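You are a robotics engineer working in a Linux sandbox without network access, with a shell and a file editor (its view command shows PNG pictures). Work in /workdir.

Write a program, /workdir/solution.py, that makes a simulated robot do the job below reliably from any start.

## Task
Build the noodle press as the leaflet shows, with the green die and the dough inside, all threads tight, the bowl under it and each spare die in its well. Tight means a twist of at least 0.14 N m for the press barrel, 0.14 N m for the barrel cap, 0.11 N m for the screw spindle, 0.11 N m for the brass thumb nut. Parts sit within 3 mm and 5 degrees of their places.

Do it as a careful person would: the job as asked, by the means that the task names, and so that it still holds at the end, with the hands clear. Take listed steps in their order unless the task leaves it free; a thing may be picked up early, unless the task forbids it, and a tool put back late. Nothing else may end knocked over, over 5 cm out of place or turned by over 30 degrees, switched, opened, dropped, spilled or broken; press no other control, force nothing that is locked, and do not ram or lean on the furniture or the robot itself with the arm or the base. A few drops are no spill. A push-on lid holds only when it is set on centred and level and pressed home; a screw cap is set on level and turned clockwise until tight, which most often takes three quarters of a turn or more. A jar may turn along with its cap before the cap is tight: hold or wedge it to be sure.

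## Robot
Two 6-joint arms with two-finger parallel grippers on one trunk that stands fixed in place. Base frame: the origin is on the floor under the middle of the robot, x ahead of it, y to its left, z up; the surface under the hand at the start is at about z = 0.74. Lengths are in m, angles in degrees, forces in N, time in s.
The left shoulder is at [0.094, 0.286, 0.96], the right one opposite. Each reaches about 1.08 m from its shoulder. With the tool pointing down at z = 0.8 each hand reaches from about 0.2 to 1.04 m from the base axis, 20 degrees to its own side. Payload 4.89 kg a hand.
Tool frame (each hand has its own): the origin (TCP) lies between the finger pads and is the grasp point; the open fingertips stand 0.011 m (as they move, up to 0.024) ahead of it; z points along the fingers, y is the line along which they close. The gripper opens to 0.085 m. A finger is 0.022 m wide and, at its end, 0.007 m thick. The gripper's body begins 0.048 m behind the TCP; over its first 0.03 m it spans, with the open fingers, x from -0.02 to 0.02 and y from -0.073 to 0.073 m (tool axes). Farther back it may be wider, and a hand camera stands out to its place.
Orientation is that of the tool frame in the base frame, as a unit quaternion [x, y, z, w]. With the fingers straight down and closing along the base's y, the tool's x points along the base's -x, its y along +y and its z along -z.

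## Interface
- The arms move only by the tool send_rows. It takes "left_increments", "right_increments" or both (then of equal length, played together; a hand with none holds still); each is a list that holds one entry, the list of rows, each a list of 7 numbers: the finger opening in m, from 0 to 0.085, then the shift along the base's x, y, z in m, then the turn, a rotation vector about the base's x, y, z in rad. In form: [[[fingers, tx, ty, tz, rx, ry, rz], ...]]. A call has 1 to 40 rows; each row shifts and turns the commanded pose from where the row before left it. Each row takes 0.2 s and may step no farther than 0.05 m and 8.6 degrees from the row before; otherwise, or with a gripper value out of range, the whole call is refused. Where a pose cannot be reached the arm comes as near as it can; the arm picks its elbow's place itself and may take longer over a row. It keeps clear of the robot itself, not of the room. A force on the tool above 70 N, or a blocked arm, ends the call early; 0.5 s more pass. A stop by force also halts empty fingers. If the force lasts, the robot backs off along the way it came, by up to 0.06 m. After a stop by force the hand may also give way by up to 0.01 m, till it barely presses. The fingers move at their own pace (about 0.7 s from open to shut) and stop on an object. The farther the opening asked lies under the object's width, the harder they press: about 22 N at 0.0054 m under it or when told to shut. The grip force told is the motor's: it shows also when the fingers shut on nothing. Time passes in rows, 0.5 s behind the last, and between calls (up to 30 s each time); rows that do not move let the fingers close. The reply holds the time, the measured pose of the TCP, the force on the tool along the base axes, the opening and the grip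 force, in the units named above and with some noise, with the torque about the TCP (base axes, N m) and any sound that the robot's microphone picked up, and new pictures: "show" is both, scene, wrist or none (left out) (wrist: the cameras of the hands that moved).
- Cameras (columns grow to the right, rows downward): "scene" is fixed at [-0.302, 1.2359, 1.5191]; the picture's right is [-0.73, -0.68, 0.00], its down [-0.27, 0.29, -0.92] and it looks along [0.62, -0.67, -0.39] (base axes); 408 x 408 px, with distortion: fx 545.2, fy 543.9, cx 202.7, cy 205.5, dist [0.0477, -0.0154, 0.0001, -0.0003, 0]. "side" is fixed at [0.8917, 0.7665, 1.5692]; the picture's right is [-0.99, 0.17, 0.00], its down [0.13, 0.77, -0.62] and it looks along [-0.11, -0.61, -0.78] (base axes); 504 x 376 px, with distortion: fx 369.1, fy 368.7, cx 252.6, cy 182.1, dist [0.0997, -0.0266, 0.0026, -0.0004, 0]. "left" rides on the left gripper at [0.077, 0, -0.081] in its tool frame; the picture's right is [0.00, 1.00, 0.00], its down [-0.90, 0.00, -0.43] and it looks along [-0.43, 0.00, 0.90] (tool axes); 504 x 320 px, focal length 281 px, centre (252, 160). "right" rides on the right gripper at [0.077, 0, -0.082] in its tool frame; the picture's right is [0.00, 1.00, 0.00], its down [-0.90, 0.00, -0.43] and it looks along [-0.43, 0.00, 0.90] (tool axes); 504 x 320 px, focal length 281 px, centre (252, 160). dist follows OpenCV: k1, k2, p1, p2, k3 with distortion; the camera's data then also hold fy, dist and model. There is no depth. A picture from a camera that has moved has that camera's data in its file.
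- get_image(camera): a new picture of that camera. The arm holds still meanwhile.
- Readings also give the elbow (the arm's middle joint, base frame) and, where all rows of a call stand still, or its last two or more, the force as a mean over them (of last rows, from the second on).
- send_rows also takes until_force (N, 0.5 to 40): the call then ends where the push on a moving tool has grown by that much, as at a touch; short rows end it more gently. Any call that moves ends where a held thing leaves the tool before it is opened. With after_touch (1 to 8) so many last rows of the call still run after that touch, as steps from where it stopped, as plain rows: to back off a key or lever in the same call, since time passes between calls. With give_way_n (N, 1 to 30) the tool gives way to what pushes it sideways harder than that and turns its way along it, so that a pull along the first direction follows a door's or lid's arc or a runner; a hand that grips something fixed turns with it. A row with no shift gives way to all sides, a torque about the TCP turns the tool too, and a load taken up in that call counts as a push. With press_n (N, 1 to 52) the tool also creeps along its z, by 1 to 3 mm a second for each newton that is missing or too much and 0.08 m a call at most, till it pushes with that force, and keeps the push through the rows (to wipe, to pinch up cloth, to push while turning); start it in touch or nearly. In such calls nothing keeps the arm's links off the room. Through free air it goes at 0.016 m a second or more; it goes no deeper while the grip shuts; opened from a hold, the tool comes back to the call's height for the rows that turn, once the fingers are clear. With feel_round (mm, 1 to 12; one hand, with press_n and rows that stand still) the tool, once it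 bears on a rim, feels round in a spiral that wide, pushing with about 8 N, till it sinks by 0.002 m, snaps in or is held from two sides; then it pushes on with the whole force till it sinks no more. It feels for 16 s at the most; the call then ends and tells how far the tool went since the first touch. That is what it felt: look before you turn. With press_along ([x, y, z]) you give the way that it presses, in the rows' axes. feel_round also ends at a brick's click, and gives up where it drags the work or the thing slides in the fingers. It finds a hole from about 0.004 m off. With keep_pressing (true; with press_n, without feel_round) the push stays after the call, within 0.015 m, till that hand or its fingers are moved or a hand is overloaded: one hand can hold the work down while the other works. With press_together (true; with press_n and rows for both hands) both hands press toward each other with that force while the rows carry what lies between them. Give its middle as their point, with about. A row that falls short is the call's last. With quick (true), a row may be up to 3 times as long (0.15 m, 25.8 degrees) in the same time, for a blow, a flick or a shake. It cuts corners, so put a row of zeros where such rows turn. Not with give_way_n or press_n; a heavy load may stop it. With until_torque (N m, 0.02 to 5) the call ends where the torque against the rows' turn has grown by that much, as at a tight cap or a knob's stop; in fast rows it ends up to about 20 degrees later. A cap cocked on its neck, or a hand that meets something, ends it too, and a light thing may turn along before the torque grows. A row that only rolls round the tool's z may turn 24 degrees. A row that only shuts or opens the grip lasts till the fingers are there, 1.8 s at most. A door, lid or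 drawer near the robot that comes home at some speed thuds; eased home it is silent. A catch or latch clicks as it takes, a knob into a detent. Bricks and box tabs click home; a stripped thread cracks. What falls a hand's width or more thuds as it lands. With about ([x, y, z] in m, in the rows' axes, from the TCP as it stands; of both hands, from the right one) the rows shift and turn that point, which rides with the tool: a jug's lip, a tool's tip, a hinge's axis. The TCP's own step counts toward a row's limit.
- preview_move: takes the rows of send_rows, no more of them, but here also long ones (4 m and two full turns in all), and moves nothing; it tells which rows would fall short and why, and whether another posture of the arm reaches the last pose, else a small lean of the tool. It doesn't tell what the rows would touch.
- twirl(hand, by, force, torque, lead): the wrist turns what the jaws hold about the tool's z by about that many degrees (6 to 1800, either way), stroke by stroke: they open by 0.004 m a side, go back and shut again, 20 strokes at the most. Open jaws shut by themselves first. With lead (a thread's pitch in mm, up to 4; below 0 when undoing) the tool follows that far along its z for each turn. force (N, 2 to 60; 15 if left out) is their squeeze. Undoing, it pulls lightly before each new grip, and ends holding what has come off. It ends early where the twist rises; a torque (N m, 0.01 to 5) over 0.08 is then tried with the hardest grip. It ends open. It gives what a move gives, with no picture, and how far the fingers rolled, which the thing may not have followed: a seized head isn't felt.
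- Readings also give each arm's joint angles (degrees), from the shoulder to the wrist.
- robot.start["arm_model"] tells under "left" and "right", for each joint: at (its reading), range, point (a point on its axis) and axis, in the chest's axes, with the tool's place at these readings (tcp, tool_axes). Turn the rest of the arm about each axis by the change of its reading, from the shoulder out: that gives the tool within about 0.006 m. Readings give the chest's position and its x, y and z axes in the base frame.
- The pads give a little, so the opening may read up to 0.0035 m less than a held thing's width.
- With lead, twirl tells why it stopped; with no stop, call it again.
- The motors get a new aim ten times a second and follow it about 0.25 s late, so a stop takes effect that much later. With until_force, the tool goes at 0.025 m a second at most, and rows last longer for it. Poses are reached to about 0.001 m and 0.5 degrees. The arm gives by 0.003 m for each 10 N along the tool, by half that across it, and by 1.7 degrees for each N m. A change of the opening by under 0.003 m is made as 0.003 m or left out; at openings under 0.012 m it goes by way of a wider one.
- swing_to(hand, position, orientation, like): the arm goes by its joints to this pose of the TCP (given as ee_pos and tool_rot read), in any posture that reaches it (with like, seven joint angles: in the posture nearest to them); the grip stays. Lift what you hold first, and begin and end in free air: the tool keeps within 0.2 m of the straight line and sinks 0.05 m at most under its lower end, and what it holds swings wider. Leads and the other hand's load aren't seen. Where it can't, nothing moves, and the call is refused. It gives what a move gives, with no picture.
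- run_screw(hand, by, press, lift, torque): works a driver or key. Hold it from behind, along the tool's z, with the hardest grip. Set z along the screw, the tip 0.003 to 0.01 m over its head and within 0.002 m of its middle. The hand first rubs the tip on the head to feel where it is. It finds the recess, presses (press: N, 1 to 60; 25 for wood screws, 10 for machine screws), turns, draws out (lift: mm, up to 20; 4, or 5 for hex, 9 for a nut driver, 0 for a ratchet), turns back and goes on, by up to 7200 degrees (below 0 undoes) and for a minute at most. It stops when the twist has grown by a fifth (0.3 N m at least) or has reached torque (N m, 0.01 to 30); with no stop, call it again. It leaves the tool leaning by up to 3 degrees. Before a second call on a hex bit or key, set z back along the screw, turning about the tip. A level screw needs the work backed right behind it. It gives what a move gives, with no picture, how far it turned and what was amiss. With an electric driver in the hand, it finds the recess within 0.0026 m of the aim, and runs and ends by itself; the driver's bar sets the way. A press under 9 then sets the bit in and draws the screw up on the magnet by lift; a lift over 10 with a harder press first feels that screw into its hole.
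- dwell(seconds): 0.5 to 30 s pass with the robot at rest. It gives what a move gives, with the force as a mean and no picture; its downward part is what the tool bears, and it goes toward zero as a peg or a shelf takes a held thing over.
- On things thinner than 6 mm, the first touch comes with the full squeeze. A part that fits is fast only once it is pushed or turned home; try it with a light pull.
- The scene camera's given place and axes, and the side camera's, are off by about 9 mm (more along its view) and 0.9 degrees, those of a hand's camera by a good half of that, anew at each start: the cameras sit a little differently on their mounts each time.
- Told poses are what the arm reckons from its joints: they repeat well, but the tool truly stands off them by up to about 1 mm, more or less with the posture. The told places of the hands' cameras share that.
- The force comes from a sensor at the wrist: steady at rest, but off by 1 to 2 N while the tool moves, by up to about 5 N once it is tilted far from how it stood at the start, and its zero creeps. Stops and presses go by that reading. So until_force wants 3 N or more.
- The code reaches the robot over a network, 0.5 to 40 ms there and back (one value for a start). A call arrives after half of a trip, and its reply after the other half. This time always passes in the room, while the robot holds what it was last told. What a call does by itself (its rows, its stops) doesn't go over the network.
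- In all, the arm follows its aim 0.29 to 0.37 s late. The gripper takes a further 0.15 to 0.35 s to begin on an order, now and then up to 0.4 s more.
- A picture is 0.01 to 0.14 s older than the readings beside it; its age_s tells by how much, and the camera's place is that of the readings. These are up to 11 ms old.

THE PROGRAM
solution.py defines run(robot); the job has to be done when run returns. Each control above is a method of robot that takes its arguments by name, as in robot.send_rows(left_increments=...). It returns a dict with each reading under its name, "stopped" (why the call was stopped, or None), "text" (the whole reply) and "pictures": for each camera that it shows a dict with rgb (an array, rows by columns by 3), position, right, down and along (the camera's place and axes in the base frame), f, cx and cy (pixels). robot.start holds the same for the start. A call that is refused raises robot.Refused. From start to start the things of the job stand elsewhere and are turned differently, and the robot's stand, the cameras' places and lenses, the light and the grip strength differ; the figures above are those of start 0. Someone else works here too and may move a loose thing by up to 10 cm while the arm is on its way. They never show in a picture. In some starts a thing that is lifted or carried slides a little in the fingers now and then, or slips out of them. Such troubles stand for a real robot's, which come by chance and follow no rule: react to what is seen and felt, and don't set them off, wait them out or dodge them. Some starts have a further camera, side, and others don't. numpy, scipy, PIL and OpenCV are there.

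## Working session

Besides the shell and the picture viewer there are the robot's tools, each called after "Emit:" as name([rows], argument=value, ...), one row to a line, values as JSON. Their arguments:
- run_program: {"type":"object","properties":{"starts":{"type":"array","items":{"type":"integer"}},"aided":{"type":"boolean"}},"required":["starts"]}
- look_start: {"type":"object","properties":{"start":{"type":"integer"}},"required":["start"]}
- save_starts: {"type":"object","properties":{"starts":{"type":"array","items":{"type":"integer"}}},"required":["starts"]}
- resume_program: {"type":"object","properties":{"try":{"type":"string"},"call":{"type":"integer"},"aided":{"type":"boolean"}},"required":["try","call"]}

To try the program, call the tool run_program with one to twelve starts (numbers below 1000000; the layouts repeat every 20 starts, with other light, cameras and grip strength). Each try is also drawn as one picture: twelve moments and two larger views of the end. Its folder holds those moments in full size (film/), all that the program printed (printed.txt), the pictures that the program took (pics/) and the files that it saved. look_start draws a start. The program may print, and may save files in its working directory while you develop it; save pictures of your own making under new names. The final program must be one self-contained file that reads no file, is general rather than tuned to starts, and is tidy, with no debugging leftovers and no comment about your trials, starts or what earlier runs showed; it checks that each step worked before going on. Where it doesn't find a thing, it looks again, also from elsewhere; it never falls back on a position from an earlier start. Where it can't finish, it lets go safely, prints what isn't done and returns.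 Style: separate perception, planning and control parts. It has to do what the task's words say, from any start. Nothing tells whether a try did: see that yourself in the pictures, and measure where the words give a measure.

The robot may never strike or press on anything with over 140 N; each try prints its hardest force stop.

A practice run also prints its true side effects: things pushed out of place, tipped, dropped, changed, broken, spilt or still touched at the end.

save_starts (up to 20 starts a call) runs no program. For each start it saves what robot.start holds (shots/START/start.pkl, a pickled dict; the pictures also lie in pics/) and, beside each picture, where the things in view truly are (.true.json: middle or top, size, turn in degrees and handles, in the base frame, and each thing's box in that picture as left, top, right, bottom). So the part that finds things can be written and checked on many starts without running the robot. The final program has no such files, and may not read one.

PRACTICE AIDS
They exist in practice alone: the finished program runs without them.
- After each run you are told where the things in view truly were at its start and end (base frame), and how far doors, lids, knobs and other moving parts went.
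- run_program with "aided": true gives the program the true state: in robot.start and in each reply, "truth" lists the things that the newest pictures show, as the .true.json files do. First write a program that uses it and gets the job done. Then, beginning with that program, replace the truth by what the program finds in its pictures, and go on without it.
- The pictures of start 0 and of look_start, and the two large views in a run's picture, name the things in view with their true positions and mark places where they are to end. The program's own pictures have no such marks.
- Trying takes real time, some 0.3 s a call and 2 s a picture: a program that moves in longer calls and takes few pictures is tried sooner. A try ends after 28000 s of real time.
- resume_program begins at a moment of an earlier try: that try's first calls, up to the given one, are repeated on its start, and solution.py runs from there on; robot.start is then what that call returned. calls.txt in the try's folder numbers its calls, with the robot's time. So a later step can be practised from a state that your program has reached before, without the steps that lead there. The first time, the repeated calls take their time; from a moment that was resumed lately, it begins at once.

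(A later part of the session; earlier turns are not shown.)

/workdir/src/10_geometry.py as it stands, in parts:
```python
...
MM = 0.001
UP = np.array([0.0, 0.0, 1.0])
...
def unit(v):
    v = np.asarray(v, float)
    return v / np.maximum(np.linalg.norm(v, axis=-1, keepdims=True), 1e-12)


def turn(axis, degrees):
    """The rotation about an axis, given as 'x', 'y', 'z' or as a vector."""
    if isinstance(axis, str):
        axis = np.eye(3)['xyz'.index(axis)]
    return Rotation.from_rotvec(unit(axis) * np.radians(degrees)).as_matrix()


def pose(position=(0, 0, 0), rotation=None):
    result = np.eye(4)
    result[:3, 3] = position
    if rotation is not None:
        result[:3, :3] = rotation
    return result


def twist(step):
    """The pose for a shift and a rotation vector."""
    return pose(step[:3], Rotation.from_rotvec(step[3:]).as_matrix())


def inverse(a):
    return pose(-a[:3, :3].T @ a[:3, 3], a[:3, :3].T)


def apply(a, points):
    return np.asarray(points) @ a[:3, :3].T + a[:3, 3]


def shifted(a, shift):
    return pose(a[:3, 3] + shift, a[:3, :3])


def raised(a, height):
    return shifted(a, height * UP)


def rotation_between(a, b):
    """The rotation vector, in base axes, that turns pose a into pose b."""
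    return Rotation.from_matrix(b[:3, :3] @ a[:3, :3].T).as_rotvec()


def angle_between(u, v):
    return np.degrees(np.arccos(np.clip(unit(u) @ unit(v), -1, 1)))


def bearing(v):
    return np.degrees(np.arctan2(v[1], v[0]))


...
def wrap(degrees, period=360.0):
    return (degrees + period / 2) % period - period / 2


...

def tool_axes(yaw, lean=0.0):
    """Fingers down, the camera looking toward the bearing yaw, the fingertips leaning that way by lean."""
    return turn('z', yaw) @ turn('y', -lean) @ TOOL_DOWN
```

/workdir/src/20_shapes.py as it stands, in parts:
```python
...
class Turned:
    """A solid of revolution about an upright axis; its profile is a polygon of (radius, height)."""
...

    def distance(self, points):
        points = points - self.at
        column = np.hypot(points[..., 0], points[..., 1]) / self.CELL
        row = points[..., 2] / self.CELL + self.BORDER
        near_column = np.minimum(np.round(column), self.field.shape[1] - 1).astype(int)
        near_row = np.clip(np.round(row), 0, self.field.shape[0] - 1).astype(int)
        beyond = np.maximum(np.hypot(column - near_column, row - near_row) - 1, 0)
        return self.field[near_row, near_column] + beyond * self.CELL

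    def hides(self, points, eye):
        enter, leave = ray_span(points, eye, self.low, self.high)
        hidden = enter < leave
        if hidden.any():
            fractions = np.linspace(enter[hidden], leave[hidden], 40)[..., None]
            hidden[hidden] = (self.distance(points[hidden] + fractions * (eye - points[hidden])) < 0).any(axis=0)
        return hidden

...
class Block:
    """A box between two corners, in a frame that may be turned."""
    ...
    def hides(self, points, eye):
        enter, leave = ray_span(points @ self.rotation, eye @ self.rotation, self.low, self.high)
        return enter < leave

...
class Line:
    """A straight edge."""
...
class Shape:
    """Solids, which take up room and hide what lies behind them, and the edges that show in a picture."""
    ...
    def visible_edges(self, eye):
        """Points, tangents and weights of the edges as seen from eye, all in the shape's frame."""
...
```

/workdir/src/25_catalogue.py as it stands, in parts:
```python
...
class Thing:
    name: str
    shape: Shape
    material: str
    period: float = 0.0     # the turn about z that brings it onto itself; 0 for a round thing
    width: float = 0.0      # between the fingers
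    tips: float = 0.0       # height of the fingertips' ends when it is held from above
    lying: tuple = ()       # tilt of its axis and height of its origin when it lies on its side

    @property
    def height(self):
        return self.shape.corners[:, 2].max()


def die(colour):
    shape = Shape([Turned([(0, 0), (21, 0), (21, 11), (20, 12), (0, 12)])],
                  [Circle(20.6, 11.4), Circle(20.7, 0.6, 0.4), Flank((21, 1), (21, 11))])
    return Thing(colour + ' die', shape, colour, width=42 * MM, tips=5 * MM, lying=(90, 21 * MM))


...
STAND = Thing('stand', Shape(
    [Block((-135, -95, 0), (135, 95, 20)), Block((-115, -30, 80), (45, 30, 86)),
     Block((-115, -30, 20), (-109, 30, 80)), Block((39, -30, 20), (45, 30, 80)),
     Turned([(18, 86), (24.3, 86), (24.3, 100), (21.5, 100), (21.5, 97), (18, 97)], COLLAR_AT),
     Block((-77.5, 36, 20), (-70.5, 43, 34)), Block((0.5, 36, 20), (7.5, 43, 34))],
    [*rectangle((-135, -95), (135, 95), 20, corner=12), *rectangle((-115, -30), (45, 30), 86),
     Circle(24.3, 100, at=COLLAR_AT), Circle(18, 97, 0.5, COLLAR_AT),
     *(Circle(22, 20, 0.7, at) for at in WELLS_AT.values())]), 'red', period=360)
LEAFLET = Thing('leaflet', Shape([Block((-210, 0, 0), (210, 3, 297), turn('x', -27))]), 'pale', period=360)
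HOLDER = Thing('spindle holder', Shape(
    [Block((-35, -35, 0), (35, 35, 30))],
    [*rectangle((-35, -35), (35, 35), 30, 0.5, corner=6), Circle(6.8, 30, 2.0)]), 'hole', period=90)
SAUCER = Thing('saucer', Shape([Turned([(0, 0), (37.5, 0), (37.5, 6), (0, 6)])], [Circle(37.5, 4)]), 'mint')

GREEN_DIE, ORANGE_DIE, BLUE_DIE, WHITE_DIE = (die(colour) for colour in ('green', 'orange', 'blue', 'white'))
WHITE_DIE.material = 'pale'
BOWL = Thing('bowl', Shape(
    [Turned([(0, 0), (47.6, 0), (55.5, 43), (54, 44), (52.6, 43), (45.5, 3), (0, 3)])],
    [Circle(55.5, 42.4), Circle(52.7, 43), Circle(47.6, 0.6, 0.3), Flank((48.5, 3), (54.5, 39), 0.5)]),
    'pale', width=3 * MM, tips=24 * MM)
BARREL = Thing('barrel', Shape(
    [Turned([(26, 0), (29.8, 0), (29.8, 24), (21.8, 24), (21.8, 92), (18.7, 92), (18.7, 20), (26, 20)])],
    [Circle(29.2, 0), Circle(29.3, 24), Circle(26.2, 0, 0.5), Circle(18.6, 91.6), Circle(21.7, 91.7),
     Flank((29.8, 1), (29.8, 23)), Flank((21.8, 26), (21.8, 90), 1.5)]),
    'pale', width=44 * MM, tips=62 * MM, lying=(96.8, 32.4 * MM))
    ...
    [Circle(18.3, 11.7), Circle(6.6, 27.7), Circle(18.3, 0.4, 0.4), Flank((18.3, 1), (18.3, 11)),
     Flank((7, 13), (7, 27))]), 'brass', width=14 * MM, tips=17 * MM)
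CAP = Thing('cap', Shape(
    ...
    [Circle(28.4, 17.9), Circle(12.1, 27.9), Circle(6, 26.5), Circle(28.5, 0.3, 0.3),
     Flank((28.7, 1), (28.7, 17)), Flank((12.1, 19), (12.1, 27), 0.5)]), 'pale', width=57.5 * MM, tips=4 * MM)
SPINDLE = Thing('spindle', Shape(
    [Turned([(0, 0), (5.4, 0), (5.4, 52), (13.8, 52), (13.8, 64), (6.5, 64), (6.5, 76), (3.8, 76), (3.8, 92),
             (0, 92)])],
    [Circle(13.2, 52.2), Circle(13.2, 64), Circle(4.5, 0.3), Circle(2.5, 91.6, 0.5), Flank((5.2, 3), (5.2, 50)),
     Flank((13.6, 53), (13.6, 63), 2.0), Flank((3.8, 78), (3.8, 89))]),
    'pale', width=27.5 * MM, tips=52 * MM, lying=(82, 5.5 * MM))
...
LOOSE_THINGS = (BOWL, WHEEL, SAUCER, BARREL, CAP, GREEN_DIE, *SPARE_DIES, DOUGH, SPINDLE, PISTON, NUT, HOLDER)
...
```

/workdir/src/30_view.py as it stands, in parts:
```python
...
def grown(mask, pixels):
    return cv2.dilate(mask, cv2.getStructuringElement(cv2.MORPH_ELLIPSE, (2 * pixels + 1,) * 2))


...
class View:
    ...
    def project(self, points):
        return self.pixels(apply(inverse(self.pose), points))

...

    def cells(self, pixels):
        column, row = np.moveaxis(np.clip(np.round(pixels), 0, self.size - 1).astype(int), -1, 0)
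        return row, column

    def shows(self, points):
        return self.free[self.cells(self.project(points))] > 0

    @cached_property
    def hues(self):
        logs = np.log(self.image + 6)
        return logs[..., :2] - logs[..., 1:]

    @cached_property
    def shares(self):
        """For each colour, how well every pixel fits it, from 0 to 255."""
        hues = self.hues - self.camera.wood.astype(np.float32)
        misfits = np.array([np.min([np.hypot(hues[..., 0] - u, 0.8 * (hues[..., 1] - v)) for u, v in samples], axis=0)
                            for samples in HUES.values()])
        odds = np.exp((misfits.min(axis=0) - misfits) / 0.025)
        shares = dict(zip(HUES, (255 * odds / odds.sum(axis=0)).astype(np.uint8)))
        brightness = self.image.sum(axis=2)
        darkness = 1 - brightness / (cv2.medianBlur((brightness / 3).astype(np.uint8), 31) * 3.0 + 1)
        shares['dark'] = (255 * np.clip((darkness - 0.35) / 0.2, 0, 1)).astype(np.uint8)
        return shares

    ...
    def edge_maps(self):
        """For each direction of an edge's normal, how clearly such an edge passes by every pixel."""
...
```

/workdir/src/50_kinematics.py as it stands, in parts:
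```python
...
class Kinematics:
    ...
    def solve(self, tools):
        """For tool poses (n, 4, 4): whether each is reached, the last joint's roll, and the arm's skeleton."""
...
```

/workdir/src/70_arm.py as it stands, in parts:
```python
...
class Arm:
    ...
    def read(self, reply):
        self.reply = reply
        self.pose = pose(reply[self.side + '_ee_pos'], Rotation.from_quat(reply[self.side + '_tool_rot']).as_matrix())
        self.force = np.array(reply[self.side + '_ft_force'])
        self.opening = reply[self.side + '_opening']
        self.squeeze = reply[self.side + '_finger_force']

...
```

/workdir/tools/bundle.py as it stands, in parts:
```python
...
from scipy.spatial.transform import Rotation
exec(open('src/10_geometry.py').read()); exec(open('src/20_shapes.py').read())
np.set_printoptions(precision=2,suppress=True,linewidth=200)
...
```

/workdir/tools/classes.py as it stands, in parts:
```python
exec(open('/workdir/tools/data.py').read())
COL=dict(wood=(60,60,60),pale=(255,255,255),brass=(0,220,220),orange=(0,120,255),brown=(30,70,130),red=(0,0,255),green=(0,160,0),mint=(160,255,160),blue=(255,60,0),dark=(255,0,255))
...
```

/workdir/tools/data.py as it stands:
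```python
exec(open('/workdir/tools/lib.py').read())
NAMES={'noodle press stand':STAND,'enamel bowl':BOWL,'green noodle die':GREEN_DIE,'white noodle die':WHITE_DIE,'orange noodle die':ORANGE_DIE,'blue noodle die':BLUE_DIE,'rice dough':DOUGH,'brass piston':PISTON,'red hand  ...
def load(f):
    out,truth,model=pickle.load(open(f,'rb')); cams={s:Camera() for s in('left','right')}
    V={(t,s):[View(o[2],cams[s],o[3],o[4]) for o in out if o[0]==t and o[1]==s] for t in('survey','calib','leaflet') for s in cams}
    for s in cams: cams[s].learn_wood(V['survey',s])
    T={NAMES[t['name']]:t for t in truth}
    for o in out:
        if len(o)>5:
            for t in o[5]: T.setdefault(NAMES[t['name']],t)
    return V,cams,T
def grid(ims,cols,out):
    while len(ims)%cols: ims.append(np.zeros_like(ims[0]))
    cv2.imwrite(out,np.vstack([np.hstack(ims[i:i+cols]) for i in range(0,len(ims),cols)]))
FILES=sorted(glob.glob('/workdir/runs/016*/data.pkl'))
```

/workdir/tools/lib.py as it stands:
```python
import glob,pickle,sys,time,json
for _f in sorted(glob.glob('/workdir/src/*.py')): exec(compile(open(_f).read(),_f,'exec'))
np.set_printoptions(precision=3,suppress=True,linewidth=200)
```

View /workdir/view/a.png

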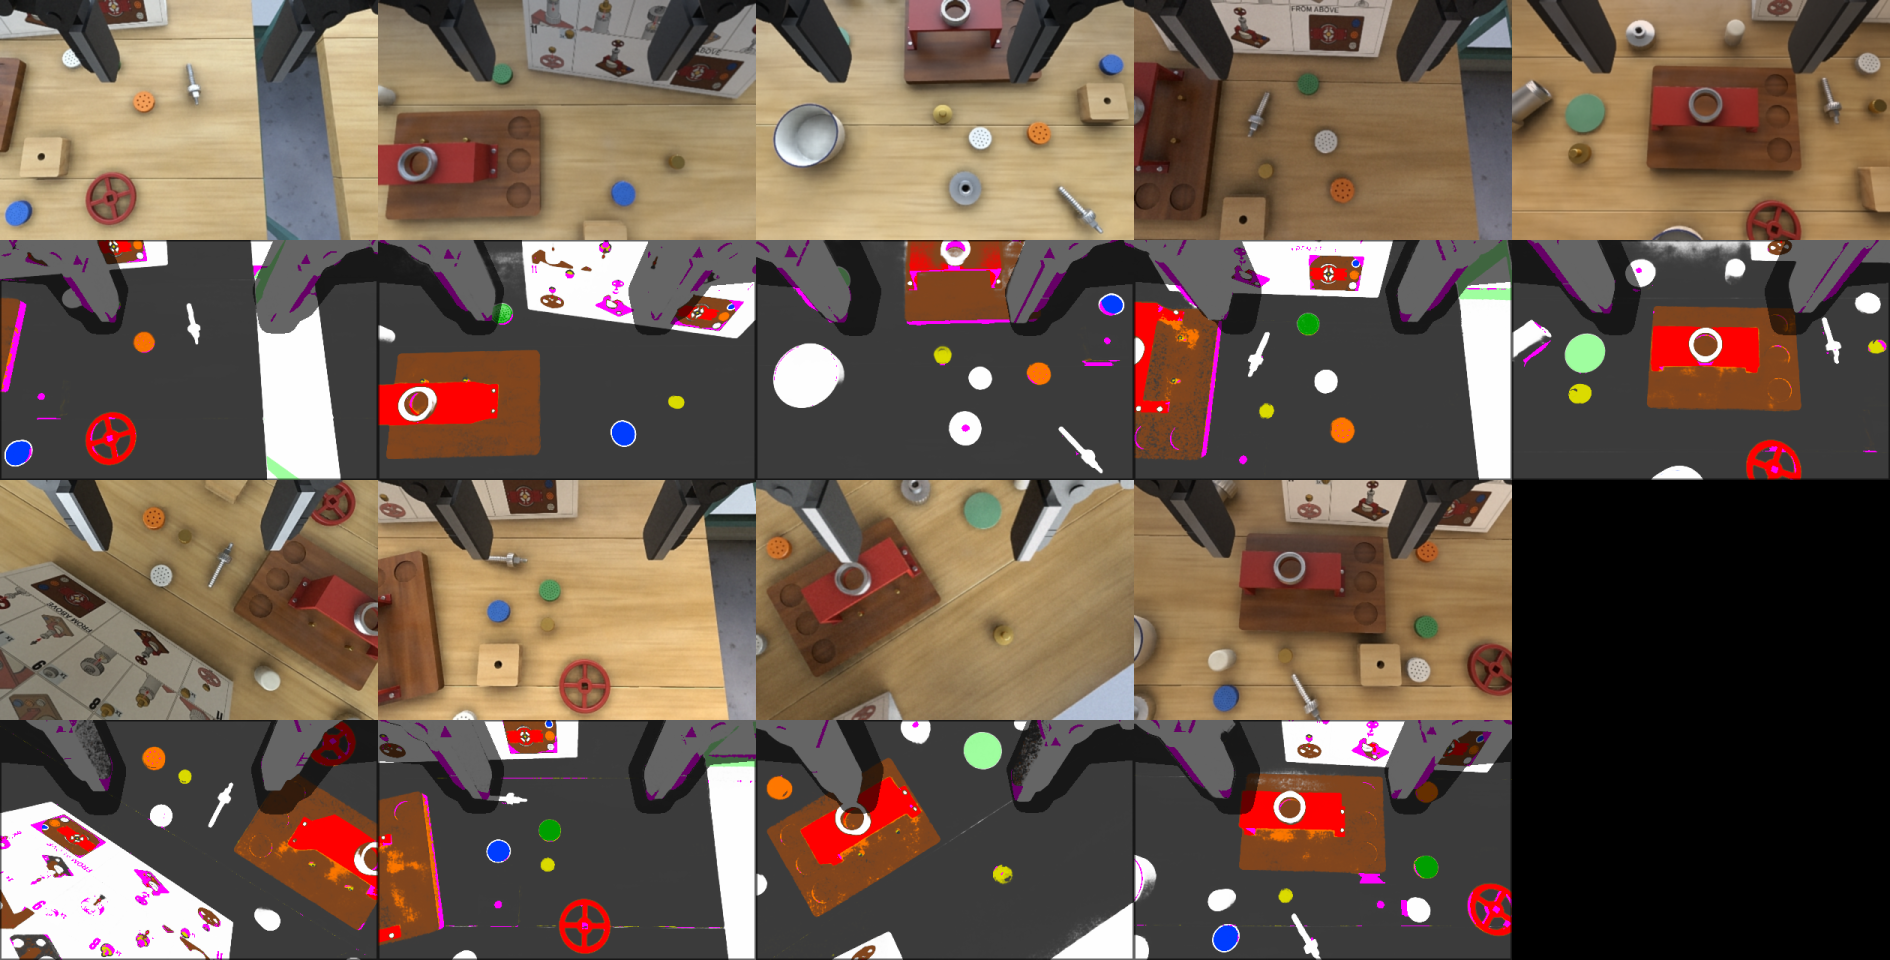

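```bash
cd /workdir && python3 - <<'EOF'
s=open('src/20_shapes.py').read()
s=s.replace('''    def distance(self, points):
        return np.min([solid''','''    @cached_property
    def filling(self):
        """A lattice of points inside the solids."""
        low, high = self.corners.min(0), self.corners.max(0)
        spacing = max(1.5 * MM, self.radius / 28)
        points = lattice(*(np.arange(a + 0.5 * MM, b, spacing) for a, b in zip(low, high)))
        return points[self.distance(points) < 0]

    def distance(self, points):
        return np.min([solid''')
open('src/20_shapes.py','w').write(s)
s=open('src/10_geometry.py').read()
s=s.replace('''def tool_axes(''','''def lattice(*ranges):
    return np.stack(np.meshgrid(*ranges, indexing='ij'), axis=-1).reshape(-1, len(ranges))


def steps(reach, step):
    """Evenly spaced values from -reach to reach, with zero among them."""
    count = int(np.ceil(reach / step - 1e-6))
    return np.linspace(-reach, reach, 2 * count + 1)


def turned_about(a, point, rotation):
    return pose(point + rotation @ (a[:3, 3] - point), rotation @ a[:3, :3])


def tool_axes(''')
open('src/10_geometry.py','w').write(s)
s=open('src/25_catalogue.py').read()
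s=s.replace("    material: str\n","    colours: tuple\n")
s=s.replace('''    lying: tuple = ()       # tilt of its axis and height of its origin when it lies on its side

    @property
    def height(self):
        return self.shape.corners[:, 2].max()
''','''    lying: tuple = ()       # tilt of its axis and height of its origin when it lies on its side
    mark: Shape = None      # the part that shows its colours, where that is not the whole

    @property
    def height(self):
        return self.shape.corners[:, 2].max()

    def middle(self, place):
        return apply(place, self.shape.middle)
''')
s=s.replace("def die(colour):","def die(name, colour):").replace("Thing(colour + ' die', shape, colour,","Thing(name, shape, (colour,),")
s=s.replace("""GREEN_DIE, ORANGE_DIE, BLUE_DIE, WHITE_DIE = (die(colour) for colour in ('green', 'orange', 'blue', 'white'))
WHITE_DIE.material = 'pale'
""","""GREEN_DIE, ORANGE_DIE = die('green die', 'green'), die('orange die', 'orange')
BLUE_DIE, WHITE_DIE = die('blue die', 'blue'), die('white die', 'pale')
""")
s=s.replace("]), 'red', period=360)","]), ('brown', 'red', 'orange'), period=360)")
a=s.index("LEAFLET = "); b=s.index("HOLDER = ")
s=s[:a]+'''LEAFLET = Thing('leaflet', Shape(
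    [Block((-210, 0, 0), (210, 3, 297), turn('x', -27)), Block((-210, 0, 0), (210, 193, 3)),
     Block((-210, 186, -42), (210, 189, 230), turn('x', 12.4))],
    [Line((-205, 0, 1), (0, 0, 1)), Line((0, 0, 1), (205, 0, 1)), Line((-205, 135, 265), (205, 135, 265)),
     *(Line((x, 2, 4), (x, 133, 261)) for x in (-210, 210))]), ('pale',), period=360,
    mark=Shape([Block((-210, 0, 0), (210, 193, 3))]))
'''+s[b:]
s=s.replace("]), 'hole', period=90)","]), ('dark',), period=90,\n    mark=Shape([Turned([(0, 28), (6.5, 28), (6.5, 30), (0, 30)])]))")
s=s.replace("'mint')","('mint',))").replace("    'pale', width","    ('pale',), width").replace("]), 'brass', width","]), ('brass',), width").replace("]), 'pale', width","]), ('pale',), width").replace("    'red', period","    ('red',), period").replace("    'brass', width","    ('brass',), width")
open('src/25_catalogue.py','w').write(s)
EOF
cat > src/35_fit.py <<'EOF'
# ----------------------------------------------------------------------------
# Perception: fitting a thing's edges to pictures
# ----------------------------------------------------------------------------
class Scene:
    """Where the things are known to be. Mounted parts ride with the stand."""

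    def __init__(self, table):
        self.table = table
        self.places = {}
        self.mounted = []

    def put(self, thing, place):
        if thing is STAND and self.mounted:
            shift = place @ inverse(self.places[STAND])
            self.places.update({part: shift @ self.places[part] for part in self.mounted})
        self.places[thing] = place

    def on_stand(self, at, height):
        return self.places[STAND] @ pose(np.array([*at, height]) * MM)

    def group(self, thing):
        """The shapes that move as one with a thing, each with its pose in the thing's frame."""
        riders = self.mounted if thing is STAND else []
        return [(thing.shape, np.eye(4))] + [(part.shape, inverse(self.places[STAND]) @ self.places[part])
                                             for part in riders]

    def others(self, thing):
        own = [thing] + (self.mounted if thing is STAND else [])
        return [(other.shape, place) for other, place in self.places.items() if other not in own]


@dataclass
class Leeway:
    """How far a thing may be from where it is expected: a shift along two axes and a turn about the third."""
    shift: float
    turn: float = 0.0
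    axes: np.ndarray = None
    lift: float = 0.1 * MM
    tilt: float = 0.01

    def __post_init__(self):
        self.axes = np.eye(3) if self.axes is None else self.axes

    def stiffness(self):
        spread = [self.shift, self.shift, self.lift, *np.radians([self.tilt, self.tilt, self.turn + 0.01])]
        frame = np.kron(np.eye(2), self.axes)
        return frame @ np.diag(1 / np.square(spread)) @ frame.T


@dataclass
class Sighting:
    place: np.ndarray
    support: float      # the share of the edges in view that the pictures confirm
    seen: float         # the share of the edges that is in view, in the best picture


class Outline:
    """The edges that one view would show of a thing that is at about this place."""

    def __init__(self, view, thing, place, scene):
        self.view, self.hub = view, thing.shape.middle
        group = scene.group(thing)
        screens = [(shape, place @ relative) for shape, relative in group] + scene.others(thing)
        columns, whole = [], 0.0
        for shape, relative in group:
            points, tangents, weights = shape.visible_edges(apply(inverse(place @ relative), view.eye))
            whole += weights.sum()
            points, tangents = apply(relative, points), tangents @ relative[:3, :3].T
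            world = apply(place, points)
            seen = view.shows(world)
            for screen, at in screens:
                if screen is not shape and seen.any() and self.in_line(screen, at, thing, place):
                    seen[seen] = ~screen.hides(apply(inverse(at), world[seen]), apply(inverse(at), view.eye))
            columns.append((points[seen], tangents[seen], weights[seen]))
        self.points, self.tangents, self.weights = (np.concatenate(column) for column in zip(*columns))
        self.seen = self.weights.sum() / max(whole, 1e-6)

    def in_line(self, screen, at, thing, place):
        first, second = apply(at, screen.middle) - self.view.eye, thing.middle(place) - self.view.eye
        widths = [screen.radius / np.linalg.norm(first), thing.shape.radius / np.linalg.norm(second)]
        return np.radians(angle_between(first, second)) < np.arcsin(np.minimum(widths, 1)).sum()

    def votes(self, place, shifts):
        """How well the picture's edges agree with the outline, for each shift of the place."""
        view, points = self.view, apply(place, self.points)
        normals = view.normals(points, self.tangents @ place[:3, :3].T)
        layers = np.round(np.arctan2(normals[:, 1], normals[:, 0]) / np.pi * view.DIRECTIONS).astype(int)
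        rows, columns = view.cells(view.project(points + shifts[:, None]))
        return view.edge_maps[layers % view.DIRECTIONS, rows, columns] @ self.weights

    def match(self, place, reach):
        """Finds the picture's edge beside every point, at most reach pixels away."""
        points = apply(place, self.points)
        pixels = self.view.project(points)
        self.normals = self.view.normals(points, self.tangents @ place[:3, :3].T)
        offsets = steps(reach + 0.5, 0.25)
        probes = (pixels[:, None] + offsets[:, None] * self.normals[:, None]).astype(np.float32)
        profiles = cv2.remap(self.view.image, probes[..., 0], probes[..., 1], cv2.INTER_CUBIC,
                             borderMode=cv2.BORDER_REPLICATE)
        slopes, offsets = np.linalg.norm(profiles[:, 4:] - profiles[:, :-4], axis=2), offsets[2:-2]
        best = (slopes * np.exp(-0.5 * (offsets / reach) ** 2)).argmax(axis=1)
        strength = slopes[np.arange(len(best)), best] * (best > 0) * (best < len(offsets) - 1)
        self.found = pixels + offsets[best, None] * self.normals
        self.clarity = strength ** 2 / (strength ** 2 + 8 ** 2)

    def equations(self, place, tolerance):
        """The matches' misses and weights, and how the misses follow a twist of the thing and of the camera."""
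        view, world = self.view, apply(place, self.points)
        local = apply(inverse(view.pose), world)
        misses = np.sum(self.normals * (self.found - view.pixels(local)), axis=1)
        weights = self.weights * self.clarity / (1 + (misses / tolerance) ** 2)
        inward = -np.sum(self.normals * local[:, :2], axis=1) / local[:, 2]
        by_local = np.c_[self.normals, inward] * view.focal / local[:, 2:]
        by_world = by_local @ view.pose[:3, :3].T
        by_thing = np.c_[by_world, np.cross(world - apply(place, self.hub), by_world)]
        return misses, weights, by_thing, -np.c_[by_local, np.cross(local, by_local)]


def nudged(thing, place, step):
    return shifted(turned_about(place, thing.middle(place), twist(step)[:3, :3]), step[:3])


def outlines_of(views, thing, place, scene):
    outlines = [Outline(view, thing, place, scene) for view in views]
    return [outline for outline in outlines if len(outline.points) >= 8]


def support_of(outlines, place):
    for outline in outlines:
        outline.match(place, 2.0)
    confirmed = sum(outline.equations(place, 1.0)[1].sum() for outline in outlines)
    return confirmed / max(sum(outline.weights.sum() for outline in outlines), 1e-6)


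def align(views, thing, guess, scene, leeway):
    """The place within the leeway at which the outline gathers the most votes."""
    pixel = min(np.linalg.norm(thing.middle(guess) - view.eye) / view.focal for view in views)
    reach = steps(leeway.shift, max(1.5 * pixel, leeway.shift / 14))
    shifts = lattice(reach, reach) @ leeway.axes[:, :2].T
    outlines, best, most = outlines_of(views, thing, guess, scene), guess, 0.0
    for angle in steps(leeway.turn, np.degrees(2.5 * pixel / thing.shape.radius)) if outlines else ():
        place = turned_about(guess, thing.middle(guess), turn(leeway.axes[:, 2], angle))
        votes = sum(outline.votes(place, shifts) for outline in outlines)
        if votes.max() > most:
            best, most = shifted(place, shifts[votes.argmax()]), votes.max()
    return best


def locate(views, thing, guess, scene, leeway):
    """Fits a thing near the guess: first by votes, then by least squares on the matched edges."""
    place = align(views, thing, guess, scene, leeway)
    stiffness, total = leeway.stiffness(), np.zeros(6)
    for reaches in ((3.0, 2.5), (2.0, 1.5, 1.5)):
        outlines = outlines_of(views, thing, place, scene)
        if not outlines:
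            return Sighting(place, 0.0, 0.0)
        for reach in reaches:
            normal, pull = stiffness.copy(), -stiffness @ total
            for outline in outlines:
                outline.match(place, reach)
                misses, weights, by_thing, _ = outline.equations(place, 0.4 * reach)
                normal += by_thing.T @ (weights[:, None] * by_thing) / EDGE_REDUNDANCY
                pull += by_thing.T @ (weights * misses) / EDGE_REDUNDANCY
            step = np.linalg.solve(normal, pull)
            place, total = nudged(thing, place, step), total + step
    return Sighting(place, support_of(outlines, place), max(outline.seen for outline in outlines))


EDGE_REDUNDANCY = 4.0


def calibrate(camera, views, scene):
    """Finds the camera's mount and the stand's place from views all round the stand. Returns the worst support."""
    place = scene.places[STAND]
    outlines = []
    for view in views:
        own = locate([view], STAND, place, scene, Leeway(0.022, 3.0, lift=0.006, tilt=1.0)).place
        for outline in outlines_of([view], STAND, own, scene):
            outline.match(own, 2.0)
            outlines.append(outline)
    stiffness = np.diag(1 / np.square([0.05, 0.05, 0.001, 1e-4, 1e-4, 0.1, 0.005, 0.005, 0.005, 0.01, 0.01, 0.01]))
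    total = np.zeros(12)
    for tolerance in (30, 10, 4, 2, 1.2, 1.0, 0.8, 0.6, 0.6):
        normal, pull = stiffness.copy(), -stiffness @ total
        for outline in outlines:
            if tolerance < 2:
                outline.match(place, 2.5 * tolerance)
            misses, weights, by_thing, by_mount = outline.equations(place, tolerance)
            slopes = np.c_[by_thing, by_mount]
            normal += slopes.T @ (weights[:, None] * slopes) / EDGE_REDUNDANCY
            pull += slopes.T @ (weights * misses) / EDGE_REDUNDANCY
        step = np.linalg.solve(normal, pull)
        place, camera.mount, total = nudged(STAND, place, step[:6]), camera.mount @ twist(step[6:]), total + step
    return place, [support_of([outline], place) for outline in outlines]


EOF
cat > src/40_search.py <<'EOF'
# ----------------------------------------------------------------------------
# Perception: searching the table for a thing
# ----------------------------------------------------------------------------
MAP_CELL = 3 * MM
MAP_CORNER = np.array([0.2, -0.75])
MAP_SIZE = (350, 500)


def resting_pose(thing, posture, yaw=0.0):
    """How a thing rests on a level surface at z = 0, its middle over the origin."""
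    tilt, height = {'upright': (0, 0), 'flipped': (180, thing.height), 'lying': thing.lying}[posture]
    place = pose(height * UP, turn('z', yaw) @ turn('y', tilt))
    return shifted(place, -thing.middle(place) * [1, 1, 0])


def unexplained(view, thing, scene):
    """The pixels that show neither the fingers nor a known thing other than this one."""
    mask = np.zeros_like(view.free)
    for shape, place in scene.others(thing):
        mask |= view.silhouette(shape.hulls, place)
    return view.free & (1 - grown(mask, 1))


def colour_map(views, masks, colours, height):
    """How much every cell of a level plane shows the colours, as a mean over the views, and whether any sees it."""
    total, weight = np.zeros((2, *MAP_SIZE[::-1]), np.float32)
    cells = np.array([[MAP_CELL, 0, MAP_CORNER[0]], [0, MAP_CELL, MAP_CORNER[1]], [0, 0, height], [0, 0, 1]])
    for view, mask in zip(views, masks):
        lens = np.array([[view.focal, 0, view.centre[0]], [0, view.focal, view.centre[1]], [0, 0, 1]])
        to_pixels = lens @ (inverse(view.pose) @ cells)[:3]
        rays = np.c_[(lattice(*map(np.arange, mask.shape))[:, ::-1] - view.centre) / view.focal, np.ones(mask.size)]
        steepness = np.clip(unit(rays) @ view.pose[:3, :3].T @ -UP, 0, 1).reshape(mask.shape)
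        trust = (mask * steepness ** 6 * (steepness > 0.5)).astype(np.float32)
        ahead = (np.arange(MAP_SIZE[0]) * to_pixels[2, 0] + np.arange(MAP_SIZE[1])[:, None] * to_pixels[2, 1]
                 + to_pixels[2, 2]) > 0
        for layer, source in ((total, trust * view.share(colours)), (weight, trust)):
            layer += ahead * cv2.warpPerspective(source, to_pixels, MAP_SIZE,
                                                 flags=cv2.INTER_LINEAR | cv2.WARP_INVERSE_MAP)
    return total / (weight + 0.002), weight > 0.01


def footprint_kernel(points):
    """Weights that reward a colour on the points' footprint and count against it just outside."""
    reach = int(np.abs(points[:, :2]).max() / MAP_CELL) + 6
    inside = np.zeros((2 * reach + 1,) * 2, np.uint8)
    columns, rows = np.round(points[:, :2] / MAP_CELL).astype(int).T + reach
    inside[rows, columns] = 1
    inside = cv2.morphologyEx(inside, cv2.MORPH_CLOSE, np.ones((3, 3), np.uint8))
    ring = grown(inside, 4) - grown(inside, 1)
    return (inside / inside.sum() - 0.7 * ring / ring.sum()).astype(np.float32)


def candidates(views, masks, thing, posture, level, region, count):
    """The places at which the colours in the views suggest the thing, the likeliest first."""
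    mark = thing.mark or thing.shape
    period = 360 if posture == 'lying' else thing.period
    spacing = 6 if mark.radius > 0.1 else 12
    rests = [raised(resting_pose(thing, posture, yaw), level) for yaw in np.arange(0, max(period, 1), spacing)]
    height = np.percentile(apply(rests[0], mark.filling)[:, 2], 70)
    colour, _ = colour_map(views, masks, thing.colours, height)
    fits = np.array([cv2.filter2D(colour, -1, footprint_kernel(apply(rest, mark.filling))) for rest in rests])
    best = fits.max(axis=0) * region
    places = []
    while len(places) < count and best.max() > 0.22:
        row, column = np.unravel_index(best.argmax(), best.shape)
        cv2.circle(best, (int(column), int(row)), int(0.5 * thing.shape.radius / MAP_CELL) + 2, 0, -1)
        places.append(shifted(rests[fits[:, row, column].argmax()],
                              [*(MAP_CORNER + MAP_CELL * np.array([column, row])), 0]))
    return places


def colour_agreement(views, masks, thing, place):
    """How well the thing's colours fill its outline at this place, less how far they spill over it."""
    mark = thing.mark or thing.shape
    inner, outer = [np.zeros(0)], [np.zeros(1)]
    for view, mask in zip(views, masks):
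        share = view.share(thing.colours)
        cells = view.cells(view.project(apply(place, mark.filling)))
        inner.append(share[cells][mask[cells] > 0])
        silhouette = view.silhouette(mark.hulls, place)
        outer.append(share[(grown(silhouette, 6) > grown(silhouette, 2)) & (mask > 0)])
    inner, outer = np.concatenate(inner), np.concatenate(outer)
    return float(inner.mean() - 1.5 * outer.mean()) if len(inner) else 0.0


def best_views(views, masks, thing, place, count):
    """The views that show the most of a thing from nearest by."""
    points = apply(place, thing.shape.filling[::7])
    worth = [mask[view.cells(view.project(points))].mean() ** 2 / np.linalg.norm(thing.middle(place) - view.eye) ** 2
             for view, mask in zip(views, masks)]
    chosen = [i for i in np.argsort(worth)[::-1][:count] if worth[i] > 0.2 * max(worth)]
    return [views[i] for i in chosen], [masks[i] for i in chosen]


def search(views, thing, scene, postures, region=1.0, log=None):
    """The place at which colours and edges speak most for the thing, with its score."""
    masks = [unexplained(view, thing, scene) for view in views]
    calibrated = all(view.camera.calibrated for view in views)
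    best, top = None, 0.0
    for posture in postures:
        places = candidates(views, masks, thing, posture, scene.table, region, 5)
        if posture == 'lying' or thing is STAND:
            places += [turned_about(place, thing.middle(place), turn('z', 180)) for place in places[:3]]
        for guess in places:
            chosen, free = best_views(views, masks, thing, guess, 3 if calibrated else 1)
            if not chosen:
                continue
            turning = 45 if thing.period == 90 else 12 if thing.period or posture == 'lying' else 0
            leeway = Leeway(max(0.009, 0.16 * thing.shape.radius), turning, lift=0.0005 if calibrated else 0.005)
            sighting = locate(chosen, thing, guess, scene, leeway)
            colour = colour_agreement(chosen, free, thing, sighting.place)
            score = sighting.support * max(colour, 0) * min(1.0, sighting.seen / 0.5)
            if log is not None: log.append((round(score,2),round(sighting.support,2),round(colour,2),round(sighting.seen,2),sighting.place))
            if score > top:
                best, top = sighting.place, score
    return best, top


EOF
cat > tools/percept.py <<'EOF'
exec(open('/workdir/tools/data.py').read())
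def err(thing,place,T):
    t=T[thing]; c=apply(place,[0,0,thing.height/2]) if thing is not LEAFLET else apply(place,[0,.0965,.133])
    e=(c-t['centre'])*1e3
    return f"({e[0]:.1f},{e[1]:.1f},{e[2]:.1f}"+(f",{wrap(bearing(place[:3,0])-t['yaw'],thing.period):.1f}°)" if thing.period else ')')
import pickle
for f in [FILES[int(a)] for a in sys.argv[1:]] or FILES:
    t0=time.time(); V,cams,T=load(f); scene=Scene(.74); views=V['survey','left']+V['survey','right']; line=f[-17:-9]
    for th in(STAND,LEAFLET):
        log=[]; p,s=search(views,th,scene,['upright'],log=log); log.sort(key=lambda l:-l[0])
        if p is not None: scene.put(th,raised(p,.74-p[2,3])); line+=f' {th.name} {err(th,p,T)} {[l[:3] for l in log[:2]]}'.replace('np.float64','')
        else: line+=' NO '+th.name
    print(line,round(time.time()-t0,1))
    for s in cams:
        p,sup=calibrate(cams[s],V['calib',s],scene); cams[s].calibrated=True; scene.put(STAND,raised(p,.74-p[2,3]))
        print('   ',s,err(STAND,p,T),np.round(sup,2),cams[s].mount[:3,3]*1e3,np.degrees(rotation_between(np.eye(4),cams[s].mount)))
    line=''
    for th in (LEAFLET,)+LOOSE_THINGS:
        log=[]; p,s=search(views,th,scene,['lying' if th in(BARREL,SPINDLE) else 'upright'],log=log); log.sort(key=lambda l:-l[0])
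        if p is None: line+=' NO '+th.name; continue
        scene.put(th,p); other=[l for l in log if np.linalg.norm(l[4][:3,3]-p[:3,3])>.01]
        line+=f' | {th.name[:6]} {err(th,p,T) if th in T else ""} {log[0][1]}*{log[0][2]} {other[0][0] if other else "-"}'
    print('   ',line,round(time.time()-t0,1))
    pickle.dump(({s:cams[s].mount for s in cams},{t.name:p for t,p in scene.places.items()}),open(f[:-8]+'fit.pkl','wb'))
EOF
python3 tools/percept.py 0 1 3
```

```text
start100 stand (6.0,1.0,-6.7,-0.0°) [((0.66), (0.77), 0.86), ((0.2), (0.31), 0.65)] leaflet (-197.7,-488.0,0.0,-97.1°) [((0.14), (0.26), 0.55), ((0.06), (0.72), 0.1)] 14.1
    left (-0.1,0.3,-0.1,-0.0°) [0.77 0.73 0.78 0.76 0.77 0.72 0.78] [ 1.693 -2.747 -7.762] [ 0.276 -0.322 -0.022]
    right (-1.3,0.3,-1.6,-0.1°) [0.83 0.8  0.82 0.86 0.82 0.84 0.78] [ 0.632  0.305 -6.079] [-0.207  0.337  0.002]
     | leafle (-522.4,-500.1,0.0,-94.9°) 0.75*0.12 0.08 | bowl (0.2,0.4,0.2) 0.71*0.93 0.06 | wheel (-1.4,-0.4,0.2,0.1°) 0.78*0.94 0.05 | saucer (0.1,0.3,0.2) 0.74*0.94 0.17 | barrel (-0.6,0.5,-0.0) 0.65*0.69 0.19 | cap (0.1,-0.3,0.1) 0.77*0.91 0.07 | green  (-2.0,0.4,-0.0) 0.85*0.89 0.23 | orange (-1.1,0.4,-0.1) 0.85*0.92 - | blue d (-1.5,-0.2,-0.2) 0.8*0.92 - | white  (-1.3,0.2,-0.3) 0.85*0.98 0.12 | dough (0.9,0.1,-0.0) 0.82*0.9 0.17 | spindl (-150.3,1162.1,-0.1) 0.34*0.31 0.05 | piston (-0.0,-0.3,0.0) 0.73*0.67 0.21 | thumb  (-0.4,-0.6,-0.0) 0.65*0.85 0.25 | spindl (-1.7,-0.0,-0.4,0.2°) 0.89*0.88 0.33 33.3
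start101 stand (-5.1,8.1,3.4,0.1°) [((0.75), (0.84), 0.9), ((0.22), (0.31), 0.7)] leaflet (-371.1,-430.4,0.0,-80.9°) [((0.16), (0.74), 0.38), (0.0, 0.0, 0.33)] 13.6
    left (-0.1,-0.9,-0.5,0.4°) [0.87 0.82 0.82 0.82 0.84 0.8  0.85] [-8.822  1.383  4.01 ] [-0.542  0.004 -0.175]
    right (0.5,-0.0,-0.8,0.4°) [0.84 0.79 0.83 0.78 0.83 0.83 0.85] [2.4   1.439 0.729] [0.265 0.172 0.36 ]
     | leafle (-370.8,-426.1,-0.0,-81.1°) 0.72*0.38 0.0 | bowl (0.1,-1.8,0.1) 0.75*0.95 0.05 | wheel (-0.1,-0.3,0.1,-0.3°) 0.79*0.94 0.06 | saucer (0.7,-1.3,0.3) 0.82*0.96 0.2 | barrel (-0.0,-1.7,-0.0) 0.69*0.74 0.29 | cap (1.1,-0.6,0.1) 0.79*0.87 0.08 | green  (0.3,-1.1,0.0) 0.81*0.85 - | orange (0.9,-1.0,-0.1) 0.85*0.95 - | blue d (0.9,-0.3,-0.2) 0.88*0.93 - | white  (0.9,-1.4,0.1) 0.87*0.99 0.18 | dough (0.9,-1.8,-0.1) 0.82*0.94 0.27 | spindl (-1.6,-1.4,0.2) 0.58*0.88 0.1 | piston (-0.1,-1.3,0.2) 0.7*0.88 0.19 | thumb  (-0.5,0.4,0.0) 0.62*0.91 - | spindl (535.6,26.8,0.0,-39.6°) 0.45*0.74 0.24 31.6
start103 stand (1.6,-1.0,-9.7,0.0°) [((0.77), (0.84), 0.92), ((0.24), (0.26), 0.9)] NO leaflet 14.2
    left (-1.3,-0.1,0.2,0.1°) [0.74 0.7  0.79 0.74 0.74 0.67 0.74] [ 3.406 -0.414 -3.198] [ 0.533 -0.062  0.019]
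    right (-0.5,0.7,-0.6,0.1°) [0.86 0.8  0.78 0.81 0.8  0.84 0.76] [ 0.379  2.009 -9.408] [ 0.371  0.08  -0.046]
     NO leaflet | bowl (-1.1,-0.3,0.4) 0.74*0.96 0.04 | wheel (-0.3,0.2,-0.0,-0.3°) 0.79*0.95 0.08 | saucer (-0.3,0.2,0.3) 0.76*0.95 0.21 | barrel (-0.9,-1.4,0.8) 0.61*0.85 0.17 | cap (-0.0,-0.1,-0.2) 0.77*0.87 0.05 | green  (-0.7,0.1,-0.1) 0.82*0.97 - | orange (0.0,-0.1,0.0) 0.79*0.72 - | blue d (0.5,-0.4,-0.3) 0.87*0.92 - | white  (-0.1,0.4,0.0) 0.85*0.98 0.23 | dough (0.0,-0.3,0.1) 0.75*0.91 0.12 | spindl (1.0,-1.5,0.3) 0.59*0.86 0.19 | piston (0.1,0.5,0.0) 0.57*0.84 0.21 | thumb  (-1.2,0.2,0.0) 0.74*0.93 - | spindl (-0.4,0.4,-0.2,-0.0°) 0.92*0.84 0.21 31.6
```

```bash
cd /workdir && cat > tools/lf.py <<'EOF'
exec(open('/workdir/tools/data.py').read())
ims=[]
for i in (0,1,3,4,8):
    f=FILES[i]; V,cams,T=load(f); scene=Scene(.74); views=V['survey','left']+V['survey','right']
    masks=[v.free for v in views]
    c,seen=colour_map(views,masks,('wood',),.74)
    im=cv2.cvtColor((c*255).astype(np.uint8),cv2.COLOR_GRAY2BGR); im[~seen]=(120,0,0)
    t=T[LEAFLET]; P=pose([*t['centre'][:2],.74],turn('z',t['yaw']))@pose([0,-.0965,0])
    q=((apply(P,np.array([[-.21,0,0],[.21,0,0],[.21,.193,0],[-.21,.193,0]]))[:,:2]-MAP_CORNER)/MAP_CELL).astype(np.int32)
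    cv2.polylines(im,[q],True,(0,0,255),1); ims.append(im)
    if i==3:
        o=[]
        for v in V['survey','right'][2:]+V['survey','left'][3:5]:
            w=v.image[...,::-1].astype(np.uint8).copy()
            for u in v.project(apply(P,np.vstack([e.points for e in LEAFLET.shape.edges]))): cv2.circle(w,tuple(np.round(u).astype(int)),1,(0,255,0),-1)
            o.append(w[::-1,::-1])
        grid(o,3,'view/b.png')
grid(ims,5,'view/a.png')
EOF
python3 tools/lf.py
```

```text
(no output)
```

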